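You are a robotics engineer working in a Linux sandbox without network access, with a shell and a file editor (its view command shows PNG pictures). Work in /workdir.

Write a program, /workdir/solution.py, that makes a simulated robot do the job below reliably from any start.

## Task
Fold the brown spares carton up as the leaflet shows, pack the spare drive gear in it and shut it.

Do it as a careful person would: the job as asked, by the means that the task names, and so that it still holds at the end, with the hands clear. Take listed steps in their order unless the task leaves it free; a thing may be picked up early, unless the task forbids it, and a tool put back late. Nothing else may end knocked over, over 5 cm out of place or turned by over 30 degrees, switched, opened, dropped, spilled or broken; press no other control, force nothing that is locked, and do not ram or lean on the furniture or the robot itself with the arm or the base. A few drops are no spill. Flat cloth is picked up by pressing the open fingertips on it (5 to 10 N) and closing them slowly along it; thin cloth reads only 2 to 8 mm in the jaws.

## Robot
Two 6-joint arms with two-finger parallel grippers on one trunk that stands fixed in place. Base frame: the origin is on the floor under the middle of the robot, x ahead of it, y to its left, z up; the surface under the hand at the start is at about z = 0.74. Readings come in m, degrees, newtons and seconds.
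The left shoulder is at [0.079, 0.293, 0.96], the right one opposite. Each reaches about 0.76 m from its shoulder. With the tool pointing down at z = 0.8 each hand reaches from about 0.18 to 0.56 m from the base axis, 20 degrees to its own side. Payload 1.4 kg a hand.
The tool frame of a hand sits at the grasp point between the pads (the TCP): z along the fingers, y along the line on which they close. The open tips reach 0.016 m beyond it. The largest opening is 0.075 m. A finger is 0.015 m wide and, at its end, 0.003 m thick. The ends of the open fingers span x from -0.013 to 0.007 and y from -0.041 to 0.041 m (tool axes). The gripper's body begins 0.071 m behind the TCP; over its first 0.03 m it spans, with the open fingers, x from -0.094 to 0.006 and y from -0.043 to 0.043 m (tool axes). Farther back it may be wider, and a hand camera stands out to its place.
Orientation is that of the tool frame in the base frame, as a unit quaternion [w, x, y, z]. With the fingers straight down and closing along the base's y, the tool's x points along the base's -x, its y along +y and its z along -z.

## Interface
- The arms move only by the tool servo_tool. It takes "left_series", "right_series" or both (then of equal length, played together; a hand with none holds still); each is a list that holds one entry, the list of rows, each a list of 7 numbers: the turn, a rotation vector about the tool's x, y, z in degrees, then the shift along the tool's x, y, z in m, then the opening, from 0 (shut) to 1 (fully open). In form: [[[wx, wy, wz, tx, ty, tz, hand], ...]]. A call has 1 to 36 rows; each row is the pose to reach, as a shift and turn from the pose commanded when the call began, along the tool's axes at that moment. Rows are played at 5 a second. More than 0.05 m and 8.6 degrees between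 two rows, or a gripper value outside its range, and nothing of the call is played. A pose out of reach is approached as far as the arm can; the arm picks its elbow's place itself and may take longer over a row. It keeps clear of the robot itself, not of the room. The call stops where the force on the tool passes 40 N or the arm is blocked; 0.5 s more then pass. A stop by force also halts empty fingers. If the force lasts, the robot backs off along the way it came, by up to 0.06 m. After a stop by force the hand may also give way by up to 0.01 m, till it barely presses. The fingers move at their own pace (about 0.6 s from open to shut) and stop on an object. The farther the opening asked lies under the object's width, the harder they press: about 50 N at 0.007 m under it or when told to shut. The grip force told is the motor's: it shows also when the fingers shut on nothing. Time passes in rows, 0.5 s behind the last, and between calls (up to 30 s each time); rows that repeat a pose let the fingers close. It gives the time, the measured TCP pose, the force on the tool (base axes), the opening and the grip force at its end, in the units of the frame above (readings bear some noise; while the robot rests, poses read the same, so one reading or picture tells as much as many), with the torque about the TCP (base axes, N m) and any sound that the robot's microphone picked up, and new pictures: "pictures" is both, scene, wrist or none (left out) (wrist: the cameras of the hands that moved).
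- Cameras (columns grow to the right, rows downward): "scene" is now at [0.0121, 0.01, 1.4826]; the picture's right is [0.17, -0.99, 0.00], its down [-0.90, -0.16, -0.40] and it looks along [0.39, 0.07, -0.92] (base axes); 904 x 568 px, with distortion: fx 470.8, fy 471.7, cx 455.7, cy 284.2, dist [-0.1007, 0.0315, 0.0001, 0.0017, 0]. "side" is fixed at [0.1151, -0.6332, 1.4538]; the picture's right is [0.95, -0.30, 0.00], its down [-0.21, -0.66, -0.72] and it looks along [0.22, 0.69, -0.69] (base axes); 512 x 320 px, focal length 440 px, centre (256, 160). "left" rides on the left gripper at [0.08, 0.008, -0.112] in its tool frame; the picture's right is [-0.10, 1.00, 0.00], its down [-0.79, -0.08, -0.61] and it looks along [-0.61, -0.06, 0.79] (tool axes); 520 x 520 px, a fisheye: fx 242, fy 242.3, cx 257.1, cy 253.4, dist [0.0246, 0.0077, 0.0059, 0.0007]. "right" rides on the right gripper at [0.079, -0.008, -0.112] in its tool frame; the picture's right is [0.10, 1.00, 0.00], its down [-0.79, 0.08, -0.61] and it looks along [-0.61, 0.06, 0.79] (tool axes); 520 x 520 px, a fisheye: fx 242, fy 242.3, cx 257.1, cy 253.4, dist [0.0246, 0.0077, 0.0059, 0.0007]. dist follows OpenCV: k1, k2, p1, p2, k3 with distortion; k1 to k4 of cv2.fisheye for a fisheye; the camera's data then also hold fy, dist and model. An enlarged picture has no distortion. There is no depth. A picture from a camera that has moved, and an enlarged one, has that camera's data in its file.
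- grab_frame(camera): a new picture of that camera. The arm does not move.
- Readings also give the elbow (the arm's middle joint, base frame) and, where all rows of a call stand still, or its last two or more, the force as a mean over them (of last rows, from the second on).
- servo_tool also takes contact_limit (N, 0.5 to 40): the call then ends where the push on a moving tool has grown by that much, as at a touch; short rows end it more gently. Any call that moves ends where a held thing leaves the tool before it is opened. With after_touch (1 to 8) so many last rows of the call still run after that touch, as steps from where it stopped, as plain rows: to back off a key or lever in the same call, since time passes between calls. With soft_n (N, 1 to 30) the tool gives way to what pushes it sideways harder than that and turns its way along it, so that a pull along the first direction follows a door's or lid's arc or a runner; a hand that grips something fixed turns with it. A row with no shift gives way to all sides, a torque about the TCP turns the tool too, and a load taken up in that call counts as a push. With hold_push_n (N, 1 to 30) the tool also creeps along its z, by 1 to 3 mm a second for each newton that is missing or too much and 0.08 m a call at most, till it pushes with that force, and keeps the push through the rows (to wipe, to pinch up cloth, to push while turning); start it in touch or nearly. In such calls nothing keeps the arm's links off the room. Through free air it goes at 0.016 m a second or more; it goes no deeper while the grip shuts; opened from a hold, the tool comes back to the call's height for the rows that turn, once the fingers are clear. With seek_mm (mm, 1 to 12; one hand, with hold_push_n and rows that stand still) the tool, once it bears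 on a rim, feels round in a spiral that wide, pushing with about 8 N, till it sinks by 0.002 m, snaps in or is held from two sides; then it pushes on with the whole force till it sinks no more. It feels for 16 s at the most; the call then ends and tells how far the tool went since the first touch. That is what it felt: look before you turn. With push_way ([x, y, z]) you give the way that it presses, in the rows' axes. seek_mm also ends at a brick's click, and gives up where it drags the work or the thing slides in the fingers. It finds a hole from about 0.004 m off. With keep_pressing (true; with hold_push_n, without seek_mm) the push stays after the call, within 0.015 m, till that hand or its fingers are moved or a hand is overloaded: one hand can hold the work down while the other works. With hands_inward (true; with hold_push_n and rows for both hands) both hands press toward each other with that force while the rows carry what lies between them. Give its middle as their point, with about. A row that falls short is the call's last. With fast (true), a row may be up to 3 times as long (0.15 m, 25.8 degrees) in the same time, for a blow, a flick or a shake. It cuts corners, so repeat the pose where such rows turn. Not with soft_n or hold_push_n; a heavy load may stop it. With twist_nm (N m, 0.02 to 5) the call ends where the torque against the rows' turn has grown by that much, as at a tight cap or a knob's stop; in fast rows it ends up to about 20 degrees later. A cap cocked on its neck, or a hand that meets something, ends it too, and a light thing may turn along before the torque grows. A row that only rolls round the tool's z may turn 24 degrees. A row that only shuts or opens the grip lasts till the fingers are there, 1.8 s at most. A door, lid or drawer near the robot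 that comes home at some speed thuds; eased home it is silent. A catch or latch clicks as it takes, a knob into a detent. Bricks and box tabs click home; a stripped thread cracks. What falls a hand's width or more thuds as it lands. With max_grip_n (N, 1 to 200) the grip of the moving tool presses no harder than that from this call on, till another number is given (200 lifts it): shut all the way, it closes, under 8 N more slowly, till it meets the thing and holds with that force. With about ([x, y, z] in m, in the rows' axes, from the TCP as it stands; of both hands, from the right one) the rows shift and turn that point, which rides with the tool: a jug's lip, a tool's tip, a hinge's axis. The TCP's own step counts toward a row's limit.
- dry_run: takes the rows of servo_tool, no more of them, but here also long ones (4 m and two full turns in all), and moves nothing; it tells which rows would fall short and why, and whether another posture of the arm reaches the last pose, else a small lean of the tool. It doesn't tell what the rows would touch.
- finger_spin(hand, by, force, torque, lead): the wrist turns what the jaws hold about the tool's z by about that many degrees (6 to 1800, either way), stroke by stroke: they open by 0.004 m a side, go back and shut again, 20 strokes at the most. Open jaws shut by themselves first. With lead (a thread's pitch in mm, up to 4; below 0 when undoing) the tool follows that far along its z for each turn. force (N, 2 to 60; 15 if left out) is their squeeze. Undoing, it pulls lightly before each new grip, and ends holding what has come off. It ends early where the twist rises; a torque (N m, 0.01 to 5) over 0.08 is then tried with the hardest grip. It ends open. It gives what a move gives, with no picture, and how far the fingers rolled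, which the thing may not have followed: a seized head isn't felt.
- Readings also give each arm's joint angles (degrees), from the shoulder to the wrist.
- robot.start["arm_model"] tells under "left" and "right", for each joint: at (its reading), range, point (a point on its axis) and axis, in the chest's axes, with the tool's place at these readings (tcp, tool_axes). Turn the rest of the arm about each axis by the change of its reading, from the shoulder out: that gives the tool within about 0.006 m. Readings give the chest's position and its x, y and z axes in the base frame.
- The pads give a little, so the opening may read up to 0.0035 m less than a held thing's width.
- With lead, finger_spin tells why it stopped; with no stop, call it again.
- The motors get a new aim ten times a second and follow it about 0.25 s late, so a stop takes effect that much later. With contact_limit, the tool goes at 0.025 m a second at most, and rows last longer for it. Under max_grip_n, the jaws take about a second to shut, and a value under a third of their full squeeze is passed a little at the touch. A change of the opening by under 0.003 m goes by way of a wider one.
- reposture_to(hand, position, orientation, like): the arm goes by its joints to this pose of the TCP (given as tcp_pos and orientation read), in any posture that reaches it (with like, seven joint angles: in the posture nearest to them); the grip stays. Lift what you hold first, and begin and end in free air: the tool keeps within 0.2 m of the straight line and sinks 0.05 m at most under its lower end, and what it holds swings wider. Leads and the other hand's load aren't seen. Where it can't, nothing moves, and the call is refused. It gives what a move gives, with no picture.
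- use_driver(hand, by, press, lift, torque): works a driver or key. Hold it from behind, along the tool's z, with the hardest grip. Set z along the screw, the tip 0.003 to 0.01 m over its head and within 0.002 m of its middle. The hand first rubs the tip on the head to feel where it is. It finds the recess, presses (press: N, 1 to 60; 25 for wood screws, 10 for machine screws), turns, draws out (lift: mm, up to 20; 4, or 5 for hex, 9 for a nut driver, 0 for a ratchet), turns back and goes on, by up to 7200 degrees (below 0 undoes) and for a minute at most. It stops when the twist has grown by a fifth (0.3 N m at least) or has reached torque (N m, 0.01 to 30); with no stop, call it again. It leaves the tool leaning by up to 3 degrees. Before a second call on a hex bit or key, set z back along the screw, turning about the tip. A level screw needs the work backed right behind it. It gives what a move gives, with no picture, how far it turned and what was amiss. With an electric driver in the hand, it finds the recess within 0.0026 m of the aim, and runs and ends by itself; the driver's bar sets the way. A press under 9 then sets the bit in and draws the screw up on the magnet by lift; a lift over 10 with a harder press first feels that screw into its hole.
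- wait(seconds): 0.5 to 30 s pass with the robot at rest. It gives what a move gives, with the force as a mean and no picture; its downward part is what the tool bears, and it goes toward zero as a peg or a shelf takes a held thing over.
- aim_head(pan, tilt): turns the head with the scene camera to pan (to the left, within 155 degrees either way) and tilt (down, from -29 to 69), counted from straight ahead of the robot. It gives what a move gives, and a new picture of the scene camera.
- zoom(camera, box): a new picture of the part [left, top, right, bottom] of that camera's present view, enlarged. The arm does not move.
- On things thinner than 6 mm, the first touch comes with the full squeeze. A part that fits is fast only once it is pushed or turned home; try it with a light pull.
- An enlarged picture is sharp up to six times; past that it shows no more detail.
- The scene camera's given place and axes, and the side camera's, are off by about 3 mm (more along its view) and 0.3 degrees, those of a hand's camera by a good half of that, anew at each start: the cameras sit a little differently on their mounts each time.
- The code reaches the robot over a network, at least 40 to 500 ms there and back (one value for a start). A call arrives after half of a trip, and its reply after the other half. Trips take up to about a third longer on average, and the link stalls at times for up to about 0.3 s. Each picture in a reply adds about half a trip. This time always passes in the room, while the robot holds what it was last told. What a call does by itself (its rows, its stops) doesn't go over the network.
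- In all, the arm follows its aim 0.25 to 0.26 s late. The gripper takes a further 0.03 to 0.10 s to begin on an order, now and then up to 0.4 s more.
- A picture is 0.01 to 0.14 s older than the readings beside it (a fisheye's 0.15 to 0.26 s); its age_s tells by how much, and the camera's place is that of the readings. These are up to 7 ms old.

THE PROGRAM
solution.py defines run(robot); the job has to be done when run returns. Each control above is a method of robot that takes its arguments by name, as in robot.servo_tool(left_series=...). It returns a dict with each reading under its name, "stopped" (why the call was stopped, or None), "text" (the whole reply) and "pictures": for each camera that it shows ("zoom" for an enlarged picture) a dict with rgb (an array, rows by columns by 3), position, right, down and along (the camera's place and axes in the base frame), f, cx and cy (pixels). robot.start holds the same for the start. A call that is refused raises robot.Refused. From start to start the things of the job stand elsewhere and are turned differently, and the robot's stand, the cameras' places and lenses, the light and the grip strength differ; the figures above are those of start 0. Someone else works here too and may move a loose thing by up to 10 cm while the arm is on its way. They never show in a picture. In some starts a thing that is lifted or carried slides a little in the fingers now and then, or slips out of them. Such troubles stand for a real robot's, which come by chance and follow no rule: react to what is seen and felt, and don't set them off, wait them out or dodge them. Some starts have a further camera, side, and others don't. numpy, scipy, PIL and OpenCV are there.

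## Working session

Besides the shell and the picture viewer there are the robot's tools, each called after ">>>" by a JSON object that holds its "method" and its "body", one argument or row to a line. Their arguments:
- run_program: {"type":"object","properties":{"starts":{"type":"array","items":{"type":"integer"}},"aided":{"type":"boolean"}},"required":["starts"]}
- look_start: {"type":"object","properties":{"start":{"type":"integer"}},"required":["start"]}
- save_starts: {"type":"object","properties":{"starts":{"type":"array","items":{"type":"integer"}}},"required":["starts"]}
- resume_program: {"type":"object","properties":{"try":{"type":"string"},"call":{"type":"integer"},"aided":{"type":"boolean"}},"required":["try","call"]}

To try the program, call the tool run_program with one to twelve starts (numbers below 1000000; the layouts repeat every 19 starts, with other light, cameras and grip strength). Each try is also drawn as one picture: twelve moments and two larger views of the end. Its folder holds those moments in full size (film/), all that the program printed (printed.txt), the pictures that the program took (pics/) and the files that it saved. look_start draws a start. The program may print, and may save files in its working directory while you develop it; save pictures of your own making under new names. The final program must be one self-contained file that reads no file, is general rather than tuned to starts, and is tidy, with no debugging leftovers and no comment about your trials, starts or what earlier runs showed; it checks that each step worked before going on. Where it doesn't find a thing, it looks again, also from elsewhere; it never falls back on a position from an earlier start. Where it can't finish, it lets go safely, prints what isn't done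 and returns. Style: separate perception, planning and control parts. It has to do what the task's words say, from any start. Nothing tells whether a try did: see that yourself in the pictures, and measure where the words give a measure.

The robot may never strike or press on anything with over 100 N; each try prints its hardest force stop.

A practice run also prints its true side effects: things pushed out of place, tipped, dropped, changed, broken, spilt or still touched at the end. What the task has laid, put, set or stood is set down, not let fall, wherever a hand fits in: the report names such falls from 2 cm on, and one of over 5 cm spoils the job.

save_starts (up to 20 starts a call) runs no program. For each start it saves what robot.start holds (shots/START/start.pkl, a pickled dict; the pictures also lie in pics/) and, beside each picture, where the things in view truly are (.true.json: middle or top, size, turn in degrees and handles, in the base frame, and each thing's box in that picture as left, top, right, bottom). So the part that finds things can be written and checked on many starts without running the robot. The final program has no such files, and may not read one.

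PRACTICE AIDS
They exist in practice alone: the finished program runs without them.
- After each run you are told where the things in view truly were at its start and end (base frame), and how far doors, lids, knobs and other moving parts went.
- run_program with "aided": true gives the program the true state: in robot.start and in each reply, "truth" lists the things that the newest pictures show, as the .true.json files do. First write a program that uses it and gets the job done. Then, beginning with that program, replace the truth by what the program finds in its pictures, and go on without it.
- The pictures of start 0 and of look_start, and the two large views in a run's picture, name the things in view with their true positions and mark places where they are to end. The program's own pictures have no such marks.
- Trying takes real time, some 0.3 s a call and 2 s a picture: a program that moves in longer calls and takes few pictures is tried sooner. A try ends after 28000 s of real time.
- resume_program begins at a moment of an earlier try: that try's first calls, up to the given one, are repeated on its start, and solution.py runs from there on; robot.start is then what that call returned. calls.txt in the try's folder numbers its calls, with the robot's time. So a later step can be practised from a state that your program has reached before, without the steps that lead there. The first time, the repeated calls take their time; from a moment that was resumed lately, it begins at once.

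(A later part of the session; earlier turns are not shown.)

>>> {"method": "run_program", "body": {
  "starts": [0,3,4,11,13,15,16,18],
  "aided": true
}}

```text
start 0: the program ran to its end; ended at 656 s after 277 calls; force stops 3, the hardest at 40 N; side effects: none; picture: runs/052_start0/film.png
truly, at the start (base frame, m): brown spares carton middle [0.26, -0.002, 0.741], turned -152.0 degrees; spare drive gear middle [0.468, 0.241, 0.759], turned 99.0 degrees; brown spares carton inside top [0.261, -0.004, 0.743], turned -152.0 degrees; brown spares carton left front ear middle [0.31, 0.124, 0.741], turned to -0.0 degrees (shut 90.0, open 0.0); brown spares carton back wall middle [0.302, -0.081, 0.741], turned to -0.0 degrees (shut 90.0, open 0.0); brown spares carton left side middle [0.352, 0.047, 0.741], turned to -0.0 degrees (shut 90.0, open 0.0); brown spares carton right back ear middle [0.21, -0.129, 0.741], turned to 0.0 degrees (shut 90.0, open 0.0); brown spares carton right side middle [0.168, -0.052, 0.741], turned to -0.0 degrees (shut 90.0, open 0.0); brown spares carton lid middle [0.342, -0.155, 0.741], turned to -0.0 degrees (shut 90.0, open 0.0); brown spares carton wall top middle [0.203, 0.104, 0.741], turned to -0.0 degrees (shut 90.0, open 0.0); brown spares carton inner wall middle [0.189, 0.13, 0.741], turned to -0.0 degrees (shut 90.0, open 0.0); brown spares carton front wall middle [0.218, 0.076, 0.741], turned to -0.0 degrees (shut 90.0, open 0.0); brown spares carton right lid wing middle [0.263, -0.201, 0.741], turned to 0.0 degrees (shut 90.0, open 0.0); brown spares carton left back ear middle [0.393, -0.03, 0.741], turned to 0.0 degrees (shut 90.0, open 0.0); brown spares carton left lid wing middle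 [0.425, -0.114, 0.741], turned to 0.0 degrees (shut 90.0, open 0.0); brown spares carton right front ear middle [0.127, 0.026, 0.741], turned to -0.0 degrees (shut 90.0, open 0.0)
truly, at the end (base frame, m): brown spares carton middle [0.336, 0.05, 0.742], turned -178.0 degrees; spare drive gear middle [0.468, 0.241, 0.759], turned 99.0 degrees; brown spares carton inside top [0.336, 0.048, 0.743], turned -178.0 degrees; brown spares carton lid flap middle [0.343, -0.202, 0.742], turned to 0.1 degrees (shut 90.0, open 0.0); brown spares carton inner wall middle [0.332, 0.196, 0.761], turned to 27.1 degrees (shut 90.0, open 0.0); brown spares carton wall top middle [0.333, 0.17, 0.746], turned to -0.7 degrees (shut 90.0, open 0.0); brown spares carton right lid wing middle [0.249, -0.129, 0.742], turned to 0.2 degrees (shut 90.0, open 0.0); brown spares carton front wall middle [0.333, 0.139, 0.744], turned to 4.9 degrees (shut 90.0, open 0.0); brown spares carton lid middle [0.341, -0.123, 0.742], turned to -0.1 degrees (shut 90.0, open 0.0); brown spares carton right front ear middle [0.285, 0.109, 0.771], turned to 84.9 degrees (shut 90.0, open 0.0); brown spares carton left front ear middle [0.386, 0.114, 0.773], turned to 81.8 degrees (shut 90.0, open 0.0); brown spares carton left lid wing middle [0.433, -0.123, 0.742], turned to 0.2 degrees (shut 90.0, open 0.0); notepad middle [0.635, -0.52, 0.744], turned -86.0 degrees; brown spares carton right side middle [0.257, 0.048, 0.769], turned to 85.1 degrees (shut 90.0, open 0.0); brown spares carton back wall middle [0.339, -0.039, 0.742], turned to 0.1 degrees (shut 90.0, open 0.0); brown spares carton right back ear middle [0.288, -0.012, 0.771], turned to 85.3 degrees (shut 90.0, open 0.0)
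truly, parts that move: brown spares carton left front ear turns from 90 (shut) to 0 (open) degrees: -0 at the start, -11.3 to 146.1 on the way, 81.8 at the end; brown spares carton back wall turns from 90 (shut) to 0 (open) degrees: -0 at the start, -1.5 to 0.3 on the way, 0.1 at the end; brown spares carton left side turns from 90 (shut) to 0 (open) degrees: -0 at the start, -0 to 140.2 on the way, 81.9 at the end; brown spares carton right back ear turns from 90 (shut) to 0 (open) degrees: 0 at the start, -23.7 to 146.1 on the way, 85.3 at the end; brown spares carton right side turns from 90 (shut) to 0 (open) degrees: -0 at the start, -0 to 144.9 on the way, 85.1 at the end; brown spares carton lid turns from 90 (shut) to 0 (open) degrees: -0 at the start, -0.2 to 1 on the way, -0.1 at the end; brown spares carton wall top turns from 90 (shut) to 0 (open) degrees: -0 at the start, -4.1 to 2.4 on the way, -0.7 at the end; brown spares carton inner wall turns from 90 (shut) to 0 (open) degrees: -0 at the start, -0 to 45.1 on the way, 27.1 at the end
277 FAILED Trouble('the tabs do not click home')
end 277 656.0

start 3: the program ran to its end; ended at 677 s after 294 calls; force stops 3, the hardest at 40 N; side effects: none; picture: runs/052_start3/film.png
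truly, at the start (base frame, m): brown spares carton middle [0.375, -0.249, 0.741], turned 142.0 degrees; spare drive gear middle [0.483, -0.01, 0.759], turned 154.0 degrees; brown spares carton inside top [0.374, -0.25, 0.743], turned 142.0 degrees; brown spares carton back wall middle [0.321, -0.319, 0.741], turned to -0.0 degrees (shut 90.0, open 0.0); brown spares carton lid middle [0.269, -0.386, 0.741], turned to -0.0 degrees (shut 90.0, open 0.0); brown spares carton right back ear middle [0.24, -0.254, 0.741], turned to 0.0 degrees (shut 90.0, open 0.0); brown spares carton right lid wing middle [0.195, -0.332, 0.741], turned to 0.0 degrees (shut 90.0, open 0.0); brown spares carton left back ear middle [0.404, -0.381, 0.741], turned to 0.0 degrees (shut 90.0, open 0.0); brown spares carton left lid wing middle [0.341, -0.444, 0.741], turned to 0.0 degrees (shut 90.0, open 0.0); brown spares carton lid flap middle [0.221, -0.448, 0.741], turned to -0.0 degrees (shut 90.0, open 0.0); brown spares carton right side middle [0.293, -0.185, 0.741], turned to -0.0 degrees (shut 90.0, open 0.0); brown spares carton left side middle [0.458, -0.312, 0.741], turned to -0.0 degrees (shut 90.0, open 0.0); brown spares carton front wall middle [0.43, -0.178, 0.741], turned to -0.0 degrees (shut 90.0, open 0.0); brown spares carton right front ear middle [0.347, -0.116, 0.741], turned to -0.0 degrees (shut 90.0, open 0.0); brown spares carton left front ear middle [0.511, -0.243, 0.741], turned to -0.0 degrees (shut 90.0, open 0.0); brown spares carton wall top middle [0.449, -0.153, 0.741], turned to -0.0 degrees (shut 90.0, open 0.0)
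truly, at the end (base frame, m): brown spares carton middle [0.344, 0.034, 0.741], turned -180.0 degrees; spare drive gear middle [0.479, 0.313, 0.759], turned -170.0 degrees; brown spares carton inside top [0.344, 0.033, 0.743], turned -180.0 degrees; brown spares carton lid flap middle [0.345, -0.218, 0.742], turned to 0.4 degrees (shut 90.0, open 0.0); brown spares carton inner wall middle [0.344, 0.184, 0.75], turned to 17.6 degrees (shut 90.0, open 0.0); brown spares carton right lid wing middle [0.253, -0.142, 0.742], turned to 0.4 degrees (shut 90.0, open 0.0); brown spares carton wall top middle [0.344, 0.155, 0.742], turned to -0.6 degrees (shut 90.0, open 0.0); brown spares carton lid middle [0.344, -0.139, 0.742], turned to -0.2 degrees (shut 90.0, open 0.0); brown spares carton front wall middle [0.344, 0.124, 0.742], turned to 0.3 degrees (shut 90.0, open 0.0); brown spares carton right front ear middle [0.294, 0.095, 0.772], turned to 84.8 degrees (shut 90.0, open 0.0); brown spares carton left lid wing middle [0.436, -0.141, 0.742], turned to 0.4 degrees (shut 90.0, open 0.0); brown spares carton left front ear middle [0.395, 0.095, 0.772], turned to 85.1 degrees (shut 90.0, open 0.0); brown spares carton back wall middle [0.344, -0.055, 0.742], turned to 0.1 degrees (shut 90.0, open 0.0); brown spares carton right side middle [0.265, 0.034, 0.769], turned to 84.2 degrees (shut 90.0, open 0.0); brown spares carton right back ear middle [0.294, -0.027, 0.772], turned to 84.4 degrees (shut 90.0, open 0.0); pinion shaft middle [0.385, 0.817, 0.78], turned -90.0 degrees
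truly, parts that move: brown spares carton back wall turns from 90 (shut) to 0 (open) degrees: -0 at the start, -1.3 to 1.2 on the way, 0.1 at the end; brown spares carton lid turns from 90 (shut) to 0 (open) degrees: -0 at the start, -0.4 to 1.2 on the way, -0.2 at the end; brown spares carton right back ear turns from 90 (shut) to 0 (open) degrees: 0 at the start, -20.3 to 145 on the way, 84.4 at the end; brown spares carton right lid wing turns from 90 (shut) to 0 (open) degrees: 0 at the start, 0 to 0.6 on the way, 0.4 at the end; brown spares carton left back ear turns from 90 (shut) to 0 (open) degrees: 0 at the start, -14.2 to 144.7 on the way, 76.3 at the end; brown spares carton left lid wing turns from 90 (shut) to 0 (open) degrees: 0 at the start, 0 to 0.5 on the way, 0.4 at the end; brown spares carton lid flap turns from 90 (shut) to 0 (open) degrees: -0 at the start, -0 to 0.5 on the way, 0.4 at the end; brown spares carton right side turns from 90 (shut) to 0 (open) degrees: -0 at the start, -0 to 143.7 on the way, 84.2 at the end
294 FAILED Trouble('the tabs do not click home')
end 294 676.8

start 4: the program ran to its end; ended at 693 s after 302 calls; force stops 5, the hardest at 40 N; side effects: none; picture: runs/052_start4/film.png
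truly, at the start (base frame, m): brown spares carton middle [0.289, -0.092, 0.741], turned 165.0 degrees; spare drive gear middle [0.236, 0.158, 0.759], turned -142.0 degrees; brown spares carton inside top [0.288, -0.094, 0.743], turned 165.0 degrees; brown spares carton back wall middle [0.266, -0.178, 0.741], turned to -0.0 degrees (shut 90.0, open 0.0); brown spares carton left back ear middle [0.367, -0.203, 0.741], turned to 0.0 degrees (shut 90.0, open 0.0); brown spares carton left side middle [0.389, -0.118, 0.741], turned to -0.0 degrees (shut 90.0, open 0.0); brown spares carton lid middle [0.245, -0.26, 0.741], turned to -0.0 degrees (shut 90.0, open 0.0); brown spares carton left lid wing middle [0.334, -0.285, 0.741], turned to 0.0 degrees (shut 90.0, open 0.0); brown spares carton right back ear middle [0.166, -0.151, 0.741], turned to 0.0 degrees (shut 90.0, open 0.0); brown spares carton right front ear middle [0.21, 0.019, 0.741], turned to -0.0 degrees (shut 90.0, open 0.0); brown spares carton inner wall middle [0.326, 0.054, 0.741], turned to -0.0 degrees (shut 90.0, open 0.0); brown spares carton right side middle [0.188, -0.066, 0.741], turned to -0.0 degrees (shut 90.0, open 0.0); brown spares carton wall top middle [0.319, 0.024, 0.741], turned to -0.0 degrees (shut 90.0, open 0.0); brown spares carton front wall middle [0.311, -0.006, 0.741], turned to -0.0 degrees (shut 90.0, open 0.0); brown spares carton left front ear middle [0.411, -0.033, 0.741], turned to -0.0 degrees (shut 90.0, open 0.0); brown spares carton right lid wing middle [0.155, -0.239, 0.741], turned to 0.0 degrees (shut 90.0, open 0.0)
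truly, at the end (base frame, m): brown spares carton middle [0.344, 0.07, 0.742], turned -179.0 degrees; spare drive gear middle [0.486, 0.316, 0.759], turned -75.0 degrees; brown spares carton inside top [0.344, 0.068, 0.743], turned -179.0 degrees; brown spares carton inner wall middle [0.341, 0.219, 0.749], turned to 16.0 degrees (shut 90.0, open 0.0); brown spares carton lid flap middle [0.35, -0.183, 0.742], turned to 0.1 degrees (shut 90.0, open 0.0); brown spares carton wall top middle [0.341, 0.19, 0.742], turned to -0.5 degrees (shut 90.0, open 0.0); brown spares carton front wall middle [0.342, 0.159, 0.742], turned to 0.2 degrees (shut 90.0, open 0.0); brown spares carton right front ear middle [0.292, 0.13, 0.773], turned to 84.1 degrees (shut 90.0, open 0.0); brown spares carton right lid wing middle [0.257, -0.108, 0.742], turned to 0.3 degrees (shut 90.0, open 0.0); brown spares carton left front ear middle [0.395, 0.132, 0.773], turned to 85.1 degrees (shut 90.0, open 0.0); brown spares carton lid middle [0.348, -0.104, 0.742], turned to -0.0 degrees (shut 90.0, open 0.0); brown spares carton left lid wing middle [0.44, -0.104, 0.742], turned to 0.2 degrees (shut 90.0, open 0.0); brown spares carton right side middle [0.264, 0.068, 0.769], turned to 82.2 degrees (shut 90.0, open 0.0); notepad middle [0.635, -0.57, 0.744], turned -86.0 degrees; brown spares carton left side middle [0.425, 0.072, 0.769], turned to 80.8 degrees (shut 90.0, open 0.0); brown spares carton back wall middle [0.346, -0.02, 0.742], turned to 0.0 degrees (shut 90.0, open 0.0)
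truly, parts that move: brown spares carton back wall turns from 90 (shut) to 0 (open) degrees: -0 at the start, -3.4 to 0.5 on the way, 0 at the end; brown spares carton left back ear turns from 90 (shut) to 0 (open) degrees: 0 at the start, -8.5 to 145.3 on the way, 77 at the end; brown spares carton left side turns from 90 (shut) to 0 (open) degrees: -0 at the start, -0 to 138.8 on the way, 80.8 at the end; brown spares carton lid turns from 90 (shut) to 0 (open) degrees: -0 at the start, -0.4 to 2.3 on the way, -0 at the end; brown spares carton left lid wing turns from 90 (shut) to 0 (open) degrees: 0 at the start, 0 to 0.3 on the way, 0.2 at the end; brown spares carton right back ear turns from 90 (shut) to 0 (open) degrees: 0 at the start, -11.9 to 145.7 on the way, 84.9 at the end; brown spares carton right front ear turns from 90 (shut) to 0 (open) degrees: -0 at the start, -11.9 to 144.6 on the way, 84.1 at the end; brown spares carton inner wall turns from 90 (shut) to 0 (open) degrees: -0 at the start, -0 to 43.2 on the way, 16 at the end
302 FAILED Trouble('the tabs do not click home')
end 302 693.1

start 11: the program ran to its end; ended at 644 s after 281 calls; force stops 3, the hardest at 40 N; side effects: none; picture: runs/052_start11/film.png
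truly, at the start (base frame, m): brown spares carton middle [0.333, -0.169, 0.741], turned -174.0 degrees; spare drive gear middle [0.332, 0.069, 0.759], turned 55.0 degrees; brown spares carton inside top [0.333, -0.171, 0.743], turned -174.0 degrees; brown spares carton right back ear middle [0.238, -0.267, 0.741], turned to 0.0 degrees (shut 90.0, open 0.0); brown spares carton back wall middle [0.342, -0.258, 0.741], turned to -0.0 degrees (shut 90.0, open 0.0); brown spares carton right lid wing middle [0.259, -0.354, 0.741], turned to 0.0 degrees (shut 90.0, open 0.0); brown spares carton lid middle [0.35, -0.342, 0.741], turned to -0.0 degrees (shut 90.0, open 0.0); brown spares carton right side middle [0.229, -0.18, 0.741], turned to -0.0 degrees (shut 90.0, open 0.0); brown spares carton left back ear middle [0.445, -0.246, 0.741], turned to 0.0 degrees (shut 90.0, open 0.0); brown spares carton left lid wing middle [0.442, -0.335, 0.741], turned to 0.0 degrees (shut 90.0, open 0.0); brown spares carton lid flap middle [0.358, -0.42, 0.741], turned to -0.0 degrees (shut 90.0, open 0.0); brown spares carton left side middle [0.436, -0.159, 0.741], turned to -0.0 degrees (shut 90.0, open 0.0); brown spares carton right front ear middle [0.22, -0.093, 0.741], turned to -0.0 degrees (shut 90.0, open 0.0); brown spares carton front wall middle [0.324, -0.08, 0.741], turned to -0.0 degrees (shut 90.0, open 0.0); brown spares carton wall top middle [0.32, -0.05, 0.741], turned to -0.0 degrees (shut 90.0, open 0.0); brown spares carton left front ear middle [0.427, -0.071, 0.741], turned to -0.0 degrees (shut 90.0, open 0.0)
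truly, at the end (base frame, m): brown spares carton middle [0.337, 0.037, 0.741], turned 180.0 degrees; spare drive gear middle [0.49, 0.313, 0.759], turned 95.0 degrees; brown spares carton inside top [0.337, 0.035, 0.743], turned 180.0 degrees; brown spares carton lid flap middle [0.335, -0.216, 0.742], turned to 0.4 degrees (shut 90.0, open 0.0); brown spares carton inner wall middle [0.338, 0.186, 0.751], turned to 20.8 degrees (shut 90.0, open 0.0); brown spares carton wall top middle [0.338, 0.157, 0.742], turned to -0.6 degrees (shut 90.0, open 0.0); brown spares carton right lid wing middle [0.244, -0.139, 0.742], turned to 0.3 degrees (shut 90.0, open 0.0); brown spares carton lid middle [0.336, -0.136, 0.742], turned to -0.0 degrees (shut 90.0, open 0.0); brown spares carton front wall middle [0.338, 0.126, 0.742], turned to 0.3 degrees (shut 90.0, open 0.0); brown spares carton right front ear middle [0.287, 0.098, 0.772], turned to 84.6 degrees (shut 90.0, open 0.0); brown spares carton left lid wing middle [0.428, -0.14, 0.742], turned to 0.3 degrees (shut 90.0, open 0.0); brown spares carton left front ear middle [0.39, 0.098, 0.773], turned to 83.0 degrees (shut 90.0, open 0.0); brown spares carton right side middle [0.257, 0.037, 0.769], turned to 83.5 degrees (shut 90.0, open 0.0); brown spares carton back wall middle [0.336, -0.052, 0.742], turned to 0.0 degrees (shut 90.0, open 0.0); carton leaflet middle [0.666, -0.294, 0.873], turned -107.0 degrees; brown spares carton right back ear middle [0.286, -0.023, 0.772], turned to 85.4 degrees (shut 90.0, open 0.0)
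truly, parts that move: brown spares carton right back ear turns from 90 (shut) to 0 (open) degrees: 0 at the start, -15.9 to 146.2 on the way, 85.4 at the end; brown spares carton back wall turns from 90 (shut) to 0 (open) degrees: -0 at the start, -1.2 to 0.4 on the way, 0 at the end; brown spares carton right lid wing turns from 90 (shut) to 0 (open) degrees: 0 at the start, 0 to 0.4 on the way, 0.3 at the end; brown spares carton lid turns from 90 (shut) to 0 (open) degrees: -0 at the start, -0.4 to 0.9 on the way, -0 at the end; brown spares carton right side turns from 90 (shut) to 0 (open) degrees: -0 at the start, -0 to 142.1 on the way, 83.5 at the end; brown spares carton left back ear turns from 90 (shut) to 0 (open) degrees: 0 at the start, -6.3 to 144.6 on the way, 80.6 at the end; brown spares carton left lid wing turns from 90 (shut) to 0 (open) degrees: 0 at the start, 0 to 0.4 on the way, 0.3 at the end; brown spares carton lid flap turns from 90 (shut) to 0 (open) degrees: -0 at the start, -0 to 0.5 on the way, 0.4 at the end
281 FAILED Trouble('the tabs do not click home')
end 281 643.6

start 13: the program ran to its end; ended at 843 s after 322 calls; force stops 1, the hardest at 40 N; side effects: none; picture: runs/052_start13/film.png
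truly, at the start (base frame, m): brown spares carton middle [0.319, -0.048, 0.741], turned -177.0 degrees; spare drive gear middle [0.301, 0.349, 0.759], turned 88.0 degrees; brown spares carton inside top [0.319, -0.05, 0.743], turned -177.0 degrees; brown spares carton right side middle [0.215, -0.054, 0.741], turned to -0.0 degrees (shut 90.0, open 0.0); brown spares carton back wall middle [0.323, -0.137, 0.741], turned to -0.0 degrees (shut 90.0, open 0.0); brown spares carton right back ear middle [0.22, -0.141, 0.741], turned to 0.0 degrees (shut 90.0, open 0.0); brown spares carton front wall middle [0.314, 0.041, 0.741], turned to -0.0 degrees (shut 90.0, open 0.0); brown spares carton right front ear middle [0.211, 0.034, 0.741], turned to -0.0 degrees (shut 90.0, open 0.0); brown spares carton wall top middle [0.313, 0.072, 0.741], turned to -0.0 degrees (shut 90.0, open 0.0); brown spares carton inner wall middle [0.311, 0.102, 0.741], turned to -0.0 degrees (shut 90.0, open 0.0); brown spares carton left side middle [0.423, -0.043, 0.741], turned to -0.0 degrees (shut 90.0, open 0.0); brown spares carton lid middle [0.328, -0.221, 0.741], turned to -0.0 degrees (shut 90.0, open 0.0); brown spares carton left back ear middle [0.427, -0.13, 0.741], turned to 0.0 degrees (shut 90.0, open 0.0); brown spares carton right lid wing middle [0.236, -0.229, 0.741], turned to 0.0 degrees (shut 90.0, open 0.0); brown spares carton left front ear middle [0.418, 0.045, 0.741], turned to -0.0 degrees (shut 90.0, open 0.0); brown spares carton left lid wing middle [0.42, -0.219, 0.741], turned to 0.0 degrees (shut 90.0, open 0.0)
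truly, at the end (base frame, m): brown spares carton middle [0.314, -0.149, 0.741], turned 177.0 degrees; spare drive gear middle [0.503, 0.304, 0.759], turned 75.0 degrees; brown spares carton inside top [0.314, -0.15, 0.743], turned 177.0 degrees; brown spares carton lid flap middle [0.302, -0.399, 0.75], turned to 23.1 degrees (shut 90.0, open 0.0); brown spares carton lid middle [0.306, -0.322, 0.741], turned to 0.0 degrees (shut 90.0, open 0.0); brown spares carton right lid wing middle [0.214, -0.32, 0.742], turned to 0.2 degrees (shut 90.0, open 0.0); brown spares carton left lid wing middle [0.398, -0.329, 0.742], turned to 0.3 degrees (shut 90.0, open 0.0); brown spares carton back wall middle [0.31, -0.238, 0.741], turned to -0.0 degrees (shut 90.0, open 0.0); brown spares carton right back ear middle [0.258, -0.207, 0.774], turned to 84.7 degrees (shut 90.0, open 0.0); brown spares carton left back ear middle [0.365, -0.213, 0.775], turned to 83.0 degrees (shut 90.0, open 0.0); brown spares carton right side middle [0.232, -0.145, 0.769], turned to 79.4 degrees (shut 90.0, open 0.0); brown spares carton left side middle [0.397, -0.152, 0.768], turned to 76.4 degrees (shut 90.0, open 0.0); brown spares carton right front ear middle [0.264, -0.086, 0.774], turned to 85.4 degrees (shut 90.0, open 0.0); brown spares carton left front ear middle [0.371, -0.089, 0.775], turned to 81.8 degrees (shut 90.0, open 0.0); brown spares carton front wall middle [0.317, -0.068, 0.761], turned to 45.5 degrees (shut 90.0, open 0.0); brown spares carton wall top middle [0.318, -0.046, 0.783], turned to 1.4 degrees (shut 90.0, open 0.0)
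truly, parts that move: brown spares carton right side turns from 90 (shut) to 0 (open) degrees: -0 at the start, -0 to 141.9 on the way, 79.4 at the end; brown spares carton back wall turns from 90 (shut) to 0 (open) degrees: -0 at the start, -1.1 to 0.5 on the way, -0 at the end; brown spares carton right back ear turns from 90 (shut) to 0 (open) degrees: 0 at the start, -14.9 to 145.7 on the way, 84.7 at the end; brown spares carton front wall turns from 90 (shut) to 0 (open) degrees: -0 at the start, -1.5 to 93.5 on the way, 45.5 at the end; brown spares carton right front ear turns from 90 (shut) to 0 (open) degrees: -0 at the start, -15 to 145.5 on the way, 85.4 at the end; brown spares carton wall top turns from 90 (shut) to 0 (open) degrees: -0 at the start, -4.1 to 13.4 on the way, 1.4 at the end; brown spares carton inner wall turns from 90 (shut) to 0 (open) degrees: -0 at the start, -0.5 to 72.8 on the way, 22.2 at the end; brown spares carton left side turns from 90 (shut) to 0 (open) degrees: -0 at the start, -0 to 140 on the way, 76.4 at the end
322 FAILED Trouble('the back wall does not come up')
end 322 842.5

start 15: the program ran to its end; ended at 752 s after 320 calls; force stops 17, the hardest at 48 N; side effects: none; picture: runs/052_start15/film.png
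truly, at the start (base frame, m): brown spares carton middle [0.251, -0.08, 0.741], turned 161.0 degrees; spare drive gear middle [0.507, 0.183, 0.759], turned -136.0 degrees; brown spares carton inside top [0.25, -0.082, 0.743], turned 161.0 degrees; brown spares carton left side middle [0.349, -0.114, 0.741], turned to -0.0 degrees (shut 90.0, open 0.0); brown spares carton left back ear middle [0.321, -0.197, 0.741], turned to 0.0 degrees (shut 90.0, open 0.0); brown spares carton back wall middle [0.222, -0.165, 0.741], turned to -0.0 degrees (shut 90.0, open 0.0); brown spares carton left front ear middle [0.377, -0.031, 0.741], turned to -0.0 degrees (shut 90.0, open 0.0); brown spares carton front wall middle [0.279, 0.004, 0.741], turned to -0.0 degrees (shut 90.0, open 0.0); brown spares carton left lid wing middle [0.282, -0.277, 0.741], turned to 0.0 degrees (shut 90.0, open 0.0); brown spares carton wall top middle [0.289, 0.033, 0.741], turned to -0.0 degrees (shut 90.0, open 0.0); brown spares carton lid middle [0.195, -0.245, 0.741], turned to -0.0 degrees (shut 90.0, open 0.0); brown spares carton right side middle [0.152, -0.047, 0.741], turned to -0.0 degrees (shut 90.0, open 0.0); brown spares carton right back ear middle [0.124, -0.13, 0.741], turned to 0.0 degrees (shut 90.0, open 0.0); brown spares carton inner wall middle [0.299, 0.062, 0.741], turned to -0.0 degrees (shut 90.0, open 0.0); brown spares carton right front ear middle [0.18, 0.036, 0.741], turned to -0.0 degrees (shut 90.0, open 0.0); brown spares carton lid flap middle [0.17, -0.32, 0.741], turned to -0.0 degrees (shut 90.0, open 0.0)
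truly, at the end (base frame, m): brown spares carton middle [0.359, 0.006, 0.742], turned 175.0 degrees; spare drive gear middle [0.507, 0.183, 0.759], turned -136.0 degrees; brown spares carton inside top [0.359, 0.004, 0.743], turned 175.0 degrees; brown spares carton lid flap middle [0.335, -0.245, 0.742], turned to 0.2 degrees (shut 90.0, open 0.0); brown spares carton right lid wing middle [0.251, -0.161, 0.742], turned to 0.6 degrees (shut 90.0, open 0.0); brown spares carton inner wall middle [0.373, 0.156, 0.742], turned to 0.1 degrees (shut 90.0, open 0.0); brown spares carton lid middle [0.343, -0.166, 0.742], turned to -0.0 degrees (shut 90.0, open 0.0); brown spares carton wall top middle [0.371, 0.126, 0.742], turned to -0.2 degrees (shut 90.0, open 0.0); brown spares carton left lid wing middle [0.434, -0.178, 0.742], turned to 0.2 degrees (shut 90.0, open 0.0); brown spares carton right front ear middle [0.265, 0.103, 0.748], turned to 0.2 degrees (shut 90.0, open 0.0); brown spares carton front wall middle [0.368, 0.095, 0.742], turned to 0.1 degrees (shut 90.0, open 0.0); carton leaflet middle [0.631, -0.299, 0.873], turned -110.0 degrees; brown spares carton right back ear middle [0.248, -0.071, 0.748], turned to 0.2 degrees (shut 90.0, open 0.0); brown spares carton left front ear middle [0.448, 0.085, 0.769], turned to -0.3 degrees (shut 90.0, open 0.0); brown spares carton back wall middle [0.351, -0.083, 0.742], turned to 0.0 degrees (shut 90.0, open 0.0); brown spares carton left back ear middle [0.432, -0.089, 0.769], turned to -0.3 degrees (shut 90.0, open 0.0)
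truly, parts that move: brown spares carton left side turns from 90 (shut) to 0 (open) degrees: -0 at the start, -0 to 139.8 on the way, 80.5 at the end; brown spares carton left back ear turns from 90 (shut) to 0 (open) degrees: 0 at the start, -10.4 to 0.1 on the way, -0.3 at the end; brown spares carton back wall turns from 90 (shut) to 0 (open) degrees: -0 at the start, -0.1 to 1.5 on the way, 0 at the end; brown spares carton left front ear turns from 90 (shut) to 0 (open) degrees: -0 at the start, -10.4 to -0 on the way, -0.3 at the end; brown spares carton front wall turns from 90 (shut) to 0 (open) degrees: -0 at the start, -0.1 to 1.2 on the way, 0.1 at the end; brown spares carton left lid wing turns from 90 (shut) to 0 (open) degrees: 0 at the start, 0 to 0.2 on the way, 0.2 at the end; brown spares carton wall top turns from 90 (shut) to 0 (open) degrees: -0 at the start, -0.3 to -0 on the way, -0.2 at the end; brown spares carton lid turns from 90 (shut) to 0 (open) degrees: -0 at the start, -0.1 to 0.1 on the way, -0 at the end
320 FAILED Trouble('the side does not stay up')
end 320 750.3

start 16: the program ran to its end; ended at 602 s after 298 calls; force stops 5, the hardest at 45 N; side effects: none; picture: runs/052_start16/film.png
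truly, at the start (base frame, m): brown spares carton middle [0.395, -0.248, 0.741], turned 28.0 degrees; spare drive gear middle [0.25, 0.044, 0.759], turned 21.0 degrees; brown spares carton inside top [0.394, -0.246, 0.743], turned 28.0 degrees; brown spares carton lid flap middle [0.275, -0.026, 0.741], turned to -0.0 degrees (shut 90.0, open 0.0); brown spares carton left front ear middle [0.345, -0.374, 0.741], turned to -0.0 degrees (shut 90.0, open 0.0); brown spares carton left side middle [0.303, -0.297, 0.741], turned to -0.0 degrees (shut 90.0, open 0.0); brown spares carton lid middle [0.312, -0.095, 0.741], turned to -0.0 degrees (shut 90.0, open 0.0); brown spares carton left lid wing middle [0.23, -0.137, 0.741], turned to 0.0 degrees (shut 90.0, open 0.0); brown spares carton right lid wing middle [0.392, -0.049, 0.741], turned to 0.0 degrees (shut 90.0, open 0.0); brown spares carton front wall middle [0.437, -0.326, 0.741], turned to -0.0 degrees (shut 90.0, open 0.0); brown spares carton wall top middle [0.452, -0.353, 0.741], turned to -0.0 degrees (shut 90.0, open 0.0); brown spares carton left back ear middle [0.262, -0.22, 0.741], turned to 0.0 degrees (shut 90.0, open 0.0); brown spares carton inner wall middle [0.467, -0.38, 0.741], turned to -0.0 degrees (shut 90.0, open 0.0); brown spares carton back wall middle [0.352, -0.169, 0.741], turned to -0.0 degrees (shut 90.0, open 0.0); brown spares carton right back ear middle [0.445, -0.121, 0.741], turned to 0.0 degrees (shut 90.0, open 0.0); brown spares carton right front ear middle [0.528, -0.275, 0.741], turned to -0.0 degrees (shut 90.0, open 0.0)
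truly, at the end (base frame, m): brown spares carton middle [0.364, 0.002, 0.741], turned 11.0 degrees; spare drive gear middle [0.477, 0.321, 0.759], turned 73.0 degrees; brown spares carton inside top [0.363, 0.004, 0.743], turned 11.0 degrees; brown spares carton lid flap middle [0.314, 0.25, 0.742], turned to 0.4 degrees (shut 90.0, open 0.0); brown spares carton lid middle [0.33, 0.172, 0.742], turned to -0.7 degrees (shut 90.0, open 0.0); brown spares carton left lid wing middle [0.239, 0.157, 0.742], turned to 0.3 degrees (shut 90.0, open 0.0); brown spares carton right lid wing middle [0.42, 0.193, 0.742], turned to 0.3 degrees (shut 90.0, open 0.0); brown spares carton inner wall middle [0.393, -0.146, 0.743], turned to 0.5 degrees (shut 90.0, open 0.0); brown spares carton left front ear middle [0.28, -0.104, 0.749], turned to 0.8 degrees (shut 90.0, open 0.0); brown spares carton wall top middle [0.387, -0.116, 0.742], turned to -0.6 degrees (shut 90.0, open 0.0); brown spares carton front wall middle [0.381, -0.085, 0.742], turned to 0.9 degrees (shut 90.0, open 0.0); brown spares carton back wall middle [0.346, 0.09, 0.742], turned to 0.5 degrees (shut 90.0, open 0.0); brown spares carton right back ear middle [0.426, 0.104, 0.769], turned to -0.7 degrees (shut 90.0, open 0.0); brown spares carton left back ear middle [0.246, 0.068, 0.749], turned to 0.8 degrees (shut 90.0, open 0.0); brown spares carton right front ear middle [0.461, -0.068, 0.769], turned to -0.7 degrees (shut 90.0, open 0.0); brown spares carton left side middle [0.262, -0.018, 0.748], turned to 13.9 degrees (shut 90.0, open 0.0)
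truly, parts that move: brown spares carton lid flap turns from 90 (shut) to 0 (open) degrees: -0 at the start, -0 to 0.4 on the way, 0.4 at the end; brown spares carton left front ear turns from 90 (shut) to 0 (open) degrees: -0 at the start, -0 to 1 on the way, 0.8 at the end; brown spares carton left side turns from 90 (shut) to 0 (open) degrees: -0 at the start, -0 to 21.9 on the way, 13.9 at the end; brown spares carton lid turns from 90 (shut) to 0 (open) degrees: -0 at the start, -0.7 to 0.1 on the way, -0.7 at the end; brown spares carton left lid wing turns from 90 (shut) to 0 (open) degrees: 0 at the start, 0 to 0.3 on the way, 0.3 at the end; brown spares carton right lid wing turns from 90 (shut) to 0 (open) degrees: 0 at the start, 0 to 0.4 on the way, 0.3 at the end; brown spares carton front wall turns from 90 (shut) to 0 (open) degrees: -0 at the start, -0.2 to 1 on the way, 0.9 at the end; brown spares carton wall top turns from 90 (shut) to 0 (open) degrees: -0 at the start, -0.8 to 0.6 on the way, -0.6 at the end
298 FAILED Trouble('the side does not stay up')
end 298 601.7

start 18: the program ran to its end; ended at 799 s after 336 calls; force stops 6, the hardest at 40 N; side effects: none; picture: runs/052_start18/film.png
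truly, at the start (base frame, m): brown spares carton middle [0.304, -0.043, 0.741], turned 147.0 degrees; spare drive gear middle [0.536, 0.06, 0.759], turned -103.0 degrees; brown spares carton inside top [0.303, -0.044, 0.743], turned 147.0 degrees; brown spares carton right front ear middle [0.264, 0.087, 0.741], turned to -0.0 degrees (shut 90.0, open 0.0); brown spares carton inner wall middle [0.385, 0.084, 0.741], turned to -0.0 degrees (shut 90.0, open 0.0); brown spares carton wall top middle [0.369, 0.058, 0.741], turned to -0.0 degrees (shut 90.0, open 0.0); brown spares carton front wall middle [0.352, 0.032, 0.741], turned to -0.0 degrees (shut 90.0, open 0.0); brown spares carton right side middle [0.217, 0.013, 0.741], turned to -0.0 degrees (shut 90.0, open 0.0); brown spares carton left back ear middle [0.345, -0.173, 0.741], turned to 0.0 degrees (shut 90.0, open 0.0); brown spares carton back wall middle [0.256, -0.118, 0.741], turned to -0.0 degrees (shut 90.0, open 0.0); brown spares carton left lid wing middle [0.287, -0.241, 0.741], turned to 0.0 degrees (shut 90.0, open 0.0); brown spares carton left front ear middle [0.439, -0.025, 0.741], turned to -0.0 degrees (shut 90.0, open 0.0); brown spares carton lid middle [0.211, -0.189, 0.741], turned to -0.0 degrees (shut 90.0, open 0.0); brown spares carton left side middle [0.392, -0.099, 0.741], turned to -0.0 degrees (shut 90.0, open 0.0); brown spares carton lid flap middle [0.168, -0.256, 0.741], turned to -0.0 degrees (shut 90.0, open 0.0); brown spares carton right back ear middle [0.169, -0.061, 0.741], turned to 0.0 degrees (shut 90.0, open 0.0)
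truly, at the end (base frame, m): brown spares carton middle [0.348, 0.043, 0.742], turned 179.0 degrees; spare drive gear middle [0.536, 0.06, 0.759], turned -103.0 degrees; brown spares carton inside top [0.348, 0.042, 0.743], turned 179.0 degrees; brown spares carton lid flap middle [0.343, -0.209, 0.742], turned to 0.2 degrees (shut 90.0, open 0.0); brown spares carton inner wall middle [0.35, 0.155, 0.789], turned to 83.9 degrees (shut 90.0, open 0.0); brown spares carton wall top middle [0.35, 0.16, 0.762], turned to 3.3 degrees (shut 90.0, open 0.0); brown spares carton right lid wing middle [0.253, -0.131, 0.742], turned to 0.2 degrees (shut 90.0, open 0.0); brown spares carton front wall middle [0.349, 0.131, 0.751], turned to 20.1 degrees (shut 90.0, open 0.0); brown spares carton lid middle [0.345, -0.13, 0.742], turned to -0.1 degrees (shut 90.0, open 0.0); brown spares carton right front ear middle [0.295, 0.105, 0.774], turned to 85.1 degrees (shut 90.0, open 0.0); brown spares carton left front ear middle [0.402, 0.106, 0.774], turned to 79.2 degrees (shut 90.0, open 0.0); brown spares carton left lid wing middle [0.437, -0.134, 0.742], turned to 0.2 degrees (shut 90.0, open 0.0); brown spares carton right side middle [0.266, 0.045, 0.769], turned to 78.1 degrees (shut 90.0, open 0.0); brown spares carton back wall middle [0.346, -0.046, 0.742], turned to 0.1 degrees (shut 90.0, open 0.0); brown spares carton right back ear middle [0.293, -0.017, 0.774], turned to 84.9 degrees (shut 90.0, open 0.0); brown spares carton left side middle [0.429, 0.042, 0.769], turned to 80.1 degrees (shut 90.0, open 0.0)
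truly, parts that move: brown spares carton right front ear turns from 90 (shut) to 0 (open) degrees: -0 at the start, -3.4 to 145 on the way, 85.1 at the end; brown spares carton inner wall turns from 90 (shut) to 0 (open) degrees: -0 at the start, -0 to 154.6 on the way, 83.9 at the end; brown spares carton wall top turns from 90 (shut) to 0 (open) degrees: -0 at the start, -1.4 to 16.9 on the way, 3.3 at the end; brown spares carton front wall turns from 90 (shut) to 0 (open) degrees: -0 at the start, -0.5 to 83 on the way, 20.1 at the end; brown spares carton right side turns from 90 (shut) to 0 (open) degrees: -0 at the start, -0 to 136.2 on the way, 78.1 at the end; brown spares carton left back ear turns from 90 (shut) to 0 (open) degrees: 0 at the start, -9.1 to 146.3 on the way, 80.1 at the end; brown spares carton back wall turns from 90 (shut) to 0 (open) degrees: -0 at the start, -2.1 to 1.1 on the way, 0.1 at the end; brown spares carton left lid wing turns from 90 (shut) to 0 (open) degrees: 0 at the start, 0 to 0.2 on the way, 0.2 at the end
336 FAILED Trouble('the tabs do not click home')
end 336 798.3
```

```bash
cd /workdir; for s in 0 3; do echo == $s; sed -n '/after folding the back ears/,$p' runs/052_start$s/trace.txt | cut -c1-250; done
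```

```text
== 0
[189] CHECKPOINT after folding the back ears in call 189 t 466.6 | LFE=86 RFE=86 LBE=86 RBE=86 LS=83 RS=86 @=(343, 6, 742, 182, 0)
[192] touch left 0.1 6.0 |
[194] shut 53.0 53.0 [ 1.1 -0.5 25.2] | LBE=85 IW=1 @=(343, 10, 742, 182, 0)
[195] tilted 49.1 [ 2.3 -1.2 18.2] | LFE=88 WT=2 IW=33
[198] seen [343.1   1.2 180.7] 0.97 IW~13 | LFE=86 WT=0 IW=13 @=(342, 6, 742, 182, 0)
[202] touch left -0.5 8.3 | @=(342, 4, 742, 182, 0)
[204] shut 50.9 51.6 [ 2.2 -0.8 24.7] | RFE=85 WT=-1 @=(342, 9, 742, 182, 0)
[205] tilted 49.1 [ 3.8 -1.6 20.4] | LFE=88 WT=1 IW=45
[208] seen [341.6   1.3 180.7] 0.96 IW~21 | LFE=86 WT=0 IW=21 @=(340, 6, 742, 182, 0)
  NOTE 211 stopped in row 7 (right hand): the force on the tool passed its limit at 40 N (the readings are from after the stop); the commanded pose is now the measured one ['stopped in row 7 (right hand): the force on the tool passed its limit at 40 
[211] TROUBLE a move was cut short ['roll_front_wall:1765', 'hold:1541', 'move:826', 'play:2031', 'play:810', 'cut_short:822'] | @=(339, 11, 741, 182, 0)
[215] seen [341.4   4.8 180.7] 0.96 FW~2 WT~0 IW~18 | @=(340, 10, 741, 182, 0)
  NOTE 218 stopped in row 9 (right hand): the force on the tool passed its limit at 40 N (the readings are from after the stop); the commanded pose is now the measured one ['stopped in row 9 (right hand): the force on the tool passed its limit at 40 
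[218] TROUBLE a move was cut short ['roll_front_wall:1765', 'hold:1541', 'move:826', 'play:2031', 'play:810', 'cut_short:822'] | @=(339, 19, 741, 182, 0)
[222] seen [341.   12.4 180.6] 0.95 FW~1 WT~1 IW~18 | LBE=83 LS=82 @=(339, 17, 741, 182, 0)
[228] stood tip [ 15.1 -87.5  67.5] off [-0.2  2.3 -2.3] F [-1.8  2.1  0. ] w 64.0 | RS=85 FW=3 WT=-1 IW=28 @=(339, 26, 741, 181, 0)
[229] worked tip [ 14.2 -82.7  56.6] off [-0.8  2.2 -1.2] F [ 0.7 -0.4  2. ] w 60.0 |
[230] worked tip [ 14.8 -25.1  44.7] off [-0.2 -2.  -1.1] F [ 2.2 -2.3  0.5] w 48.0 |
[231] worked tip [ 14.4 -29.3  34.3] off [-0.6 -1.2 -1.5] F [ 0.6 -1.2  0.5] w 36.0 |
[232] worked tip [ 14.5 -34.5  26.1] off [-0.5 -1.4 -1.7] F [0.2 0.2 0.9] w 30.1 |
[233] worked tip [ 15.4 -41.1  23.3] off [ 0.5 -1.1 -1.5] F [ 0.1  0.8 -0.2] w 22.1 |
[234] worked tip [ 16.4 -46.7  23.3] off [ 1.4 -0.7 -0.6] F [-1.8  1.5 -0.8] w 14.1 |
[235] worked tip [  5.5 -56.   23.3] off [ 0.5  0.1 -0.7] F [-2.2  1.3 -0.6] w 0.0 |
[236] TROUBLE the inner wall has not come down ['roll_front_wall:1772', 'require:40'] |
[240] seen [340.9  18.  180.4] 0.79 FW~51 | LBE=81 @=(338, 23, 742, 182, 0)
[245] stood tip [  3.6 -56.4  51.5] off [-1.7  8.8  2.6] F [ 1.9 -2.9 -1. ] w 43.8 | FW=4 @=(338, 35, 741, 181, 0)
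[246] worked tip [ 14.6 -29.   34.4] off [-0.3 -0.9 -1.6] F [-0.6  0.5  0.7] w 35.8 |
[247] worked tip [ 14.5 -35.3  25.2] off [-0.4 -2.1 -2.6] F [-4.   2.9 -0.4] w 29.8 |
[248] worked tip [ 15.2 -40.6  23.5] off [ 0.2 -0.3 -1.4] F [-0.4  1.9  0.5] w 21.8 |
[249] worked tip [  5.1 -46.3  23.5] off [ 0.1 -0.1 -0.5] F [-2.5  2.  -0.2] w 13.8 |
[250] worked tip [  6.3 -57.5  23.4] off [ 1.3 -1.4 -0.6] F [ 0.8 -0.3 -0.8] w 0.0 |
[251] TROUBLE the inner wall has not come down ['roll_front_wall:1772', 'require:40'] |
[255] seen [340.8  26.8 180.4] 0.77 FW~51 | LBE=79 @=(338, 32, 742, 182, 0)
  NOTE 258 stopped in row 7 (right hand): the force on the tool passed its limit at 40 N (the readings are from after the stop); the commanded pose is now the measured one ['stopped in row 7 (right hand): the force on the tool passed its limit at 40 
[258] TROUBLE a move was cut short ['roll_front_wall:1765', 'hold:1541', 'move:826', 'play:2031', 'play:810', 'cut_short:822'] | RBE=85 FW=5 IW=27 @=(337, 44, 741, 182, 0)
[262] seen [341.   36.4 180.3] 0.78 FW~51 | @=(337, 42, 741, 182, 0)
[267] stood tip [ 13.5 -54.9  52.3] off [-1.7 10.1  3.5] F [-0.8 -4.1  5.6] w 43.7 | LFE=85 @=(336, 52, 741, 182, 0)
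[268] worked tip [ 15.2 -29.5  34.9] off [ 0.3 -1.3 -1. ] F [0.  0.2 0.9] w 35.8 |
[269] worked tip [ 14.6 -34.7  25.8] off [-0.2 -1.5 -2.1] F [-0.2  0.1  2.9] w 29.8 |
[270] worked tip [ 14.9 -40.9  23.7] off [-0.  -0.7 -1.2] F [-1.4  2.1 -0.3] w 21.8 |
[271] worked tip [  6.1 -46.2  23.4] off [ 1.1 -0.  -0.5] F [-1.2  2.3 -0.8] w 13.8 |
[272] worked tip [  5.3 -55.6  24. ] off [0.3 0.5 0. ] F [-1.   0.6 -1.7] w 0.0 |
[273] TROUBLE the inner wall has not come down ['roll_front_wall:1772', 'require:40'] | LFE=82
[277] seen [339.8  44.9 180.4] 0.78 FW~51 | @=(336, 50, 742, 182, 0)
[277] FAILED Trouble('the tabs do not click home') ['run:2046', 'front_wall:1806', 'require:40'] | LFE=82 RFE=85 LBE=79 RBE=85 LS=82 RS=85 FW=5 WT=-1 IW=27 @=(336, 50, 742, 182, 0)
== 3
[198] CHECKPOINT after folding the back ears in call 198 t 477.8 | LFE=86 RFE=86 LBE=85 RBE=86 LS=84 RS=85 FW=-1 @=(348, 2, 742, 181, 0)
[201] touch left 0.3 6.9 | FW=0
[203] shut 54.4 53.0 [ 0.1  0.3 26.6] | RBE=85 @=(348, 6, 742, 180, 0)
[204] tilted 49.6 [-0.3  2.5 16.8] | LFE=88 WT=4 IW=31
[207] seen [347.5  -2.3 179.9] 0.98 IW~12 | LFE=86 WT=0 IW=12 @=(347, 0, 742, 180, 0)
[210] touch left -0.3 6.0 |
[212] shut 55.8 51.8 [ 1.5 -0.3 24.8] | @=(347, 4, 742, 180, 0)
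[213] tilted 49.3 [ 0.5  0.8 17.6] | LFE=87 WT=4 IW=42 @=(347, 3, 742, 180, 0)
[216] seen [346.2  -4.6 179.7] 0.97 IW~18 | LFE=86 WT=0 IW=19 @=(346, -2, 742, 180, 0)
  NOTE 219 stopped in row 9 (right hand): the force on the tool passed its limit at 40 N (the readings are from after the stop); the commanded pose is now the measured one ['stopped in row 9 (right hand): the force on the tool passed its limit at 40 
[219] TROUBLE a move was cut short ['roll_front_wall:1765', 'hold:1541', 'move:826', 'play:2031', 'play:810', 'cut_short:822'] | RFE=85 @=(345, 7, 741, 180, 0)
[223] seen [346.1   3.1 179.6] 0.95 FW~1 WT~1 IW~16 | LBE=82 LS=83 @=(346, 5, 741, 180, 0)
[226] touch left 0.1 4.7 | @=(346, 5, 742, 180, 0)
[228] shut 52.0 51.0 [ 1.1  0.3 24.9] | WT=-1 @=(346, 9, 742, 180, 0)
[229] tilted 47.3 [ 1.7  0.2 17.2] | LFE=87 WT=2 IW=50 @=(346, 8, 742, 180, 0)
[232] seen [345.3   0.6 179.6] 0.96 IW~21 | LFE=86 LS=84 WT=0 IW=24 @=(345, 3, 742, 180, 0)
  NOTE 235 stopped in row 5 (right hand): the force on the tool passed its limit at 40 N (the readings are from after the stop); the commanded pose is now the measured one ['stopped in row 5 (right hand): the force on the tool passed its limit at 40 
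[235] TROUBLE a move was cut short ['roll_front_wall:1765', 'hold:1541', 'move:826', 'play:2031', 'play:810', 'cut_short:822'] | FW=1 @=(345, 5, 741, 180, 0)
[239] seen [346.4   2.1 179.5] 0.95 FW~2 WT~-0 IW~23 | LBE=81 LS=83 FW=0 @=(346, 4, 742, 180, 0)
  NOTE 242 stopped in row 9 (right hand): the force on the tool passed its limit at 40 N (the readings are from after the stop); the commanded pose is now the measured one ['stopped in row 9 (right hand): the force on the tool passed its limit at 40 
[242] TROUBLE a move was cut short ['roll_front_wall:1765', 'hold:1541', 'move:826', 'play:2031', 'play:810', 'cut_short:822'] | RS=84 FW=1 @=(345, 13, 741, 180, 0)
[246] seen [345.8   8.8 179.4] 0.94 FW~2 WT~-1 IW~24 | FW=0 @=(346, 11, 742, 180, 0)
[252] stood tip [ 13.  -87.7  67.2] off [-2.3  2.1 -2.6] F [-0.6  1.2 -2.8] w 63.9 | WT=-1 IW=17 @=(345, 20, 741, 180, 0)
[253] worked tip [ 12.3 -82.8  56.5] off [-2.7  2.  -1.2] F [-1.3  0.3  1.5] w 59.8 |
[254] worked tip [ 14.1 -25.6  44.2] off [-0.7 -2.6 -1.5] F [ 0.5 -1.4  2.3] w 48.3 |
[255] worked tip [ 13.9 -30.1  33.6] off [-1.  -2.1 -2.1] F [ 3.1 -2.4  0.6] w 36.4 |
[256] worked tip [ 13.3 -35.   24.6] off [-1.6 -1.9 -3.2] F [ 3.8 -1.2  0.8] w 30.3 |
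[257] worked tip [ 14.8 -41.5  21.9] off [-0.1 -1.6 -2.9] F [ 2.7 -2.  -0.2] w 22.4 |
[258] worked tip [ 15.1 -46.3  23.5] off [ 0.2 -0.4 -0.4] F [-2.1  1.6 -0.9] w 14.3 |
[259] worked tip [  4.8 -55.5  23.7] off [-0.2  0.7 -0.3] F [-0.1 -0.4 -1. ] w 0.0 |
[260] TROUBLE the inner wall has not come down ['roll_front_wall:1772', 'require:40'] |
[264] seen [346.2  14.5 179.4] 0.74 FW~51 | @=(344, 18, 741, 180, 0)
[269] stood tip [ 13.2 -54.8  51.3] off [-1.8 10.6  2.6] F [ 1.8 -0.7  0.3] w 44.5 | LFE=85 LBE=80 @=(344, 28, 741, 180, 0)
[270] worked tip [ 13.6 -28.7  35.2] off [-1.3 -0.4 -0.7] F [-0.9  1.6  0.2] w 35.4 |
[271] worked tip [ 13.5 -34.8  25.7] off [-1.2 -1.5 -2.1] F [-0.9  1.2  0.2] w 29.6 |
[272] worked tip [ 13.7 -41.4  23.6] off [-1.1 -1.  -1.3] F [-0.7  1.   0.3] w 21.4 |
[273] worked tip [  4.6 -46.5  22.9] off [-0.3 -0.7 -1.1] F [ 0.3 -0.9 -0.7] w 14.6 |
[274] worked tip [  5.9 -56.   23.2] off [ 0.9  0.1 -0.8] F [-0.5  1.4 -1.9] w 0.0 |
[275] TROUBLE the inner wall has not come down ['roll_front_wall:1772', 'require:40'] |
[279] seen [345.9  21.6 179.5] 0.75 FW~51 | LBE=77 RBE=84 @=(344, 25, 741, 180, 0)
[284] stood tip [ 14.4 -55.2  50.1] off [-0.8 10.1  1.2] F [-3.5  3.1 -0.6] w 44.2 | IW=18 @=(345, 37, 741, 180, 0)
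[285] worked tip [ 14.4 -28.5  33.9] off [-0.4 -0.6 -1.9] F [ 1.1 -0.5  1.8] w 36.4 |
[286] worked tip [ 14.9 -33.9  25.3] off [ 0.1 -1.  -2.5] F [0.4 0.2 0.5] w 30.3 |
[287] worked tip [ 15.2 -40.   23.3] off [ 0.4 -0.1 -1.5] F [-0.6  0.5  0.5] w 22.4 |
[288] worked tip [ 15.2 -46.2  23. ] off [ 0.2 -0.3 -1. ] F [ 0.1 -0.5 -1.6] w 14.3 |
[289] worked tip [  5.8 -56.5  22.7] off [ 0.7 -0.4 -1.2] F [-2.1  1.1 -0.3] w 0.0 |
[290] TROUBLE the inner wall has not come down ['roll_front_wall:1772', 'require:40'] |
[294] seen [346.4  31.2 179.5] 0.73 FW~51 | LBE=76 @=(344, 34, 741, 180, 0)
[294] FAILED Trouble('the tabs do not click home') ['run:2046', 'front_wall:1806', 'require:40'] | LFE=85 RFE=85 LBE=76 RBE=84 LS=83 RS=84 WT=-1 IW=18 @=(344, 34, 741, 180, 0)
```

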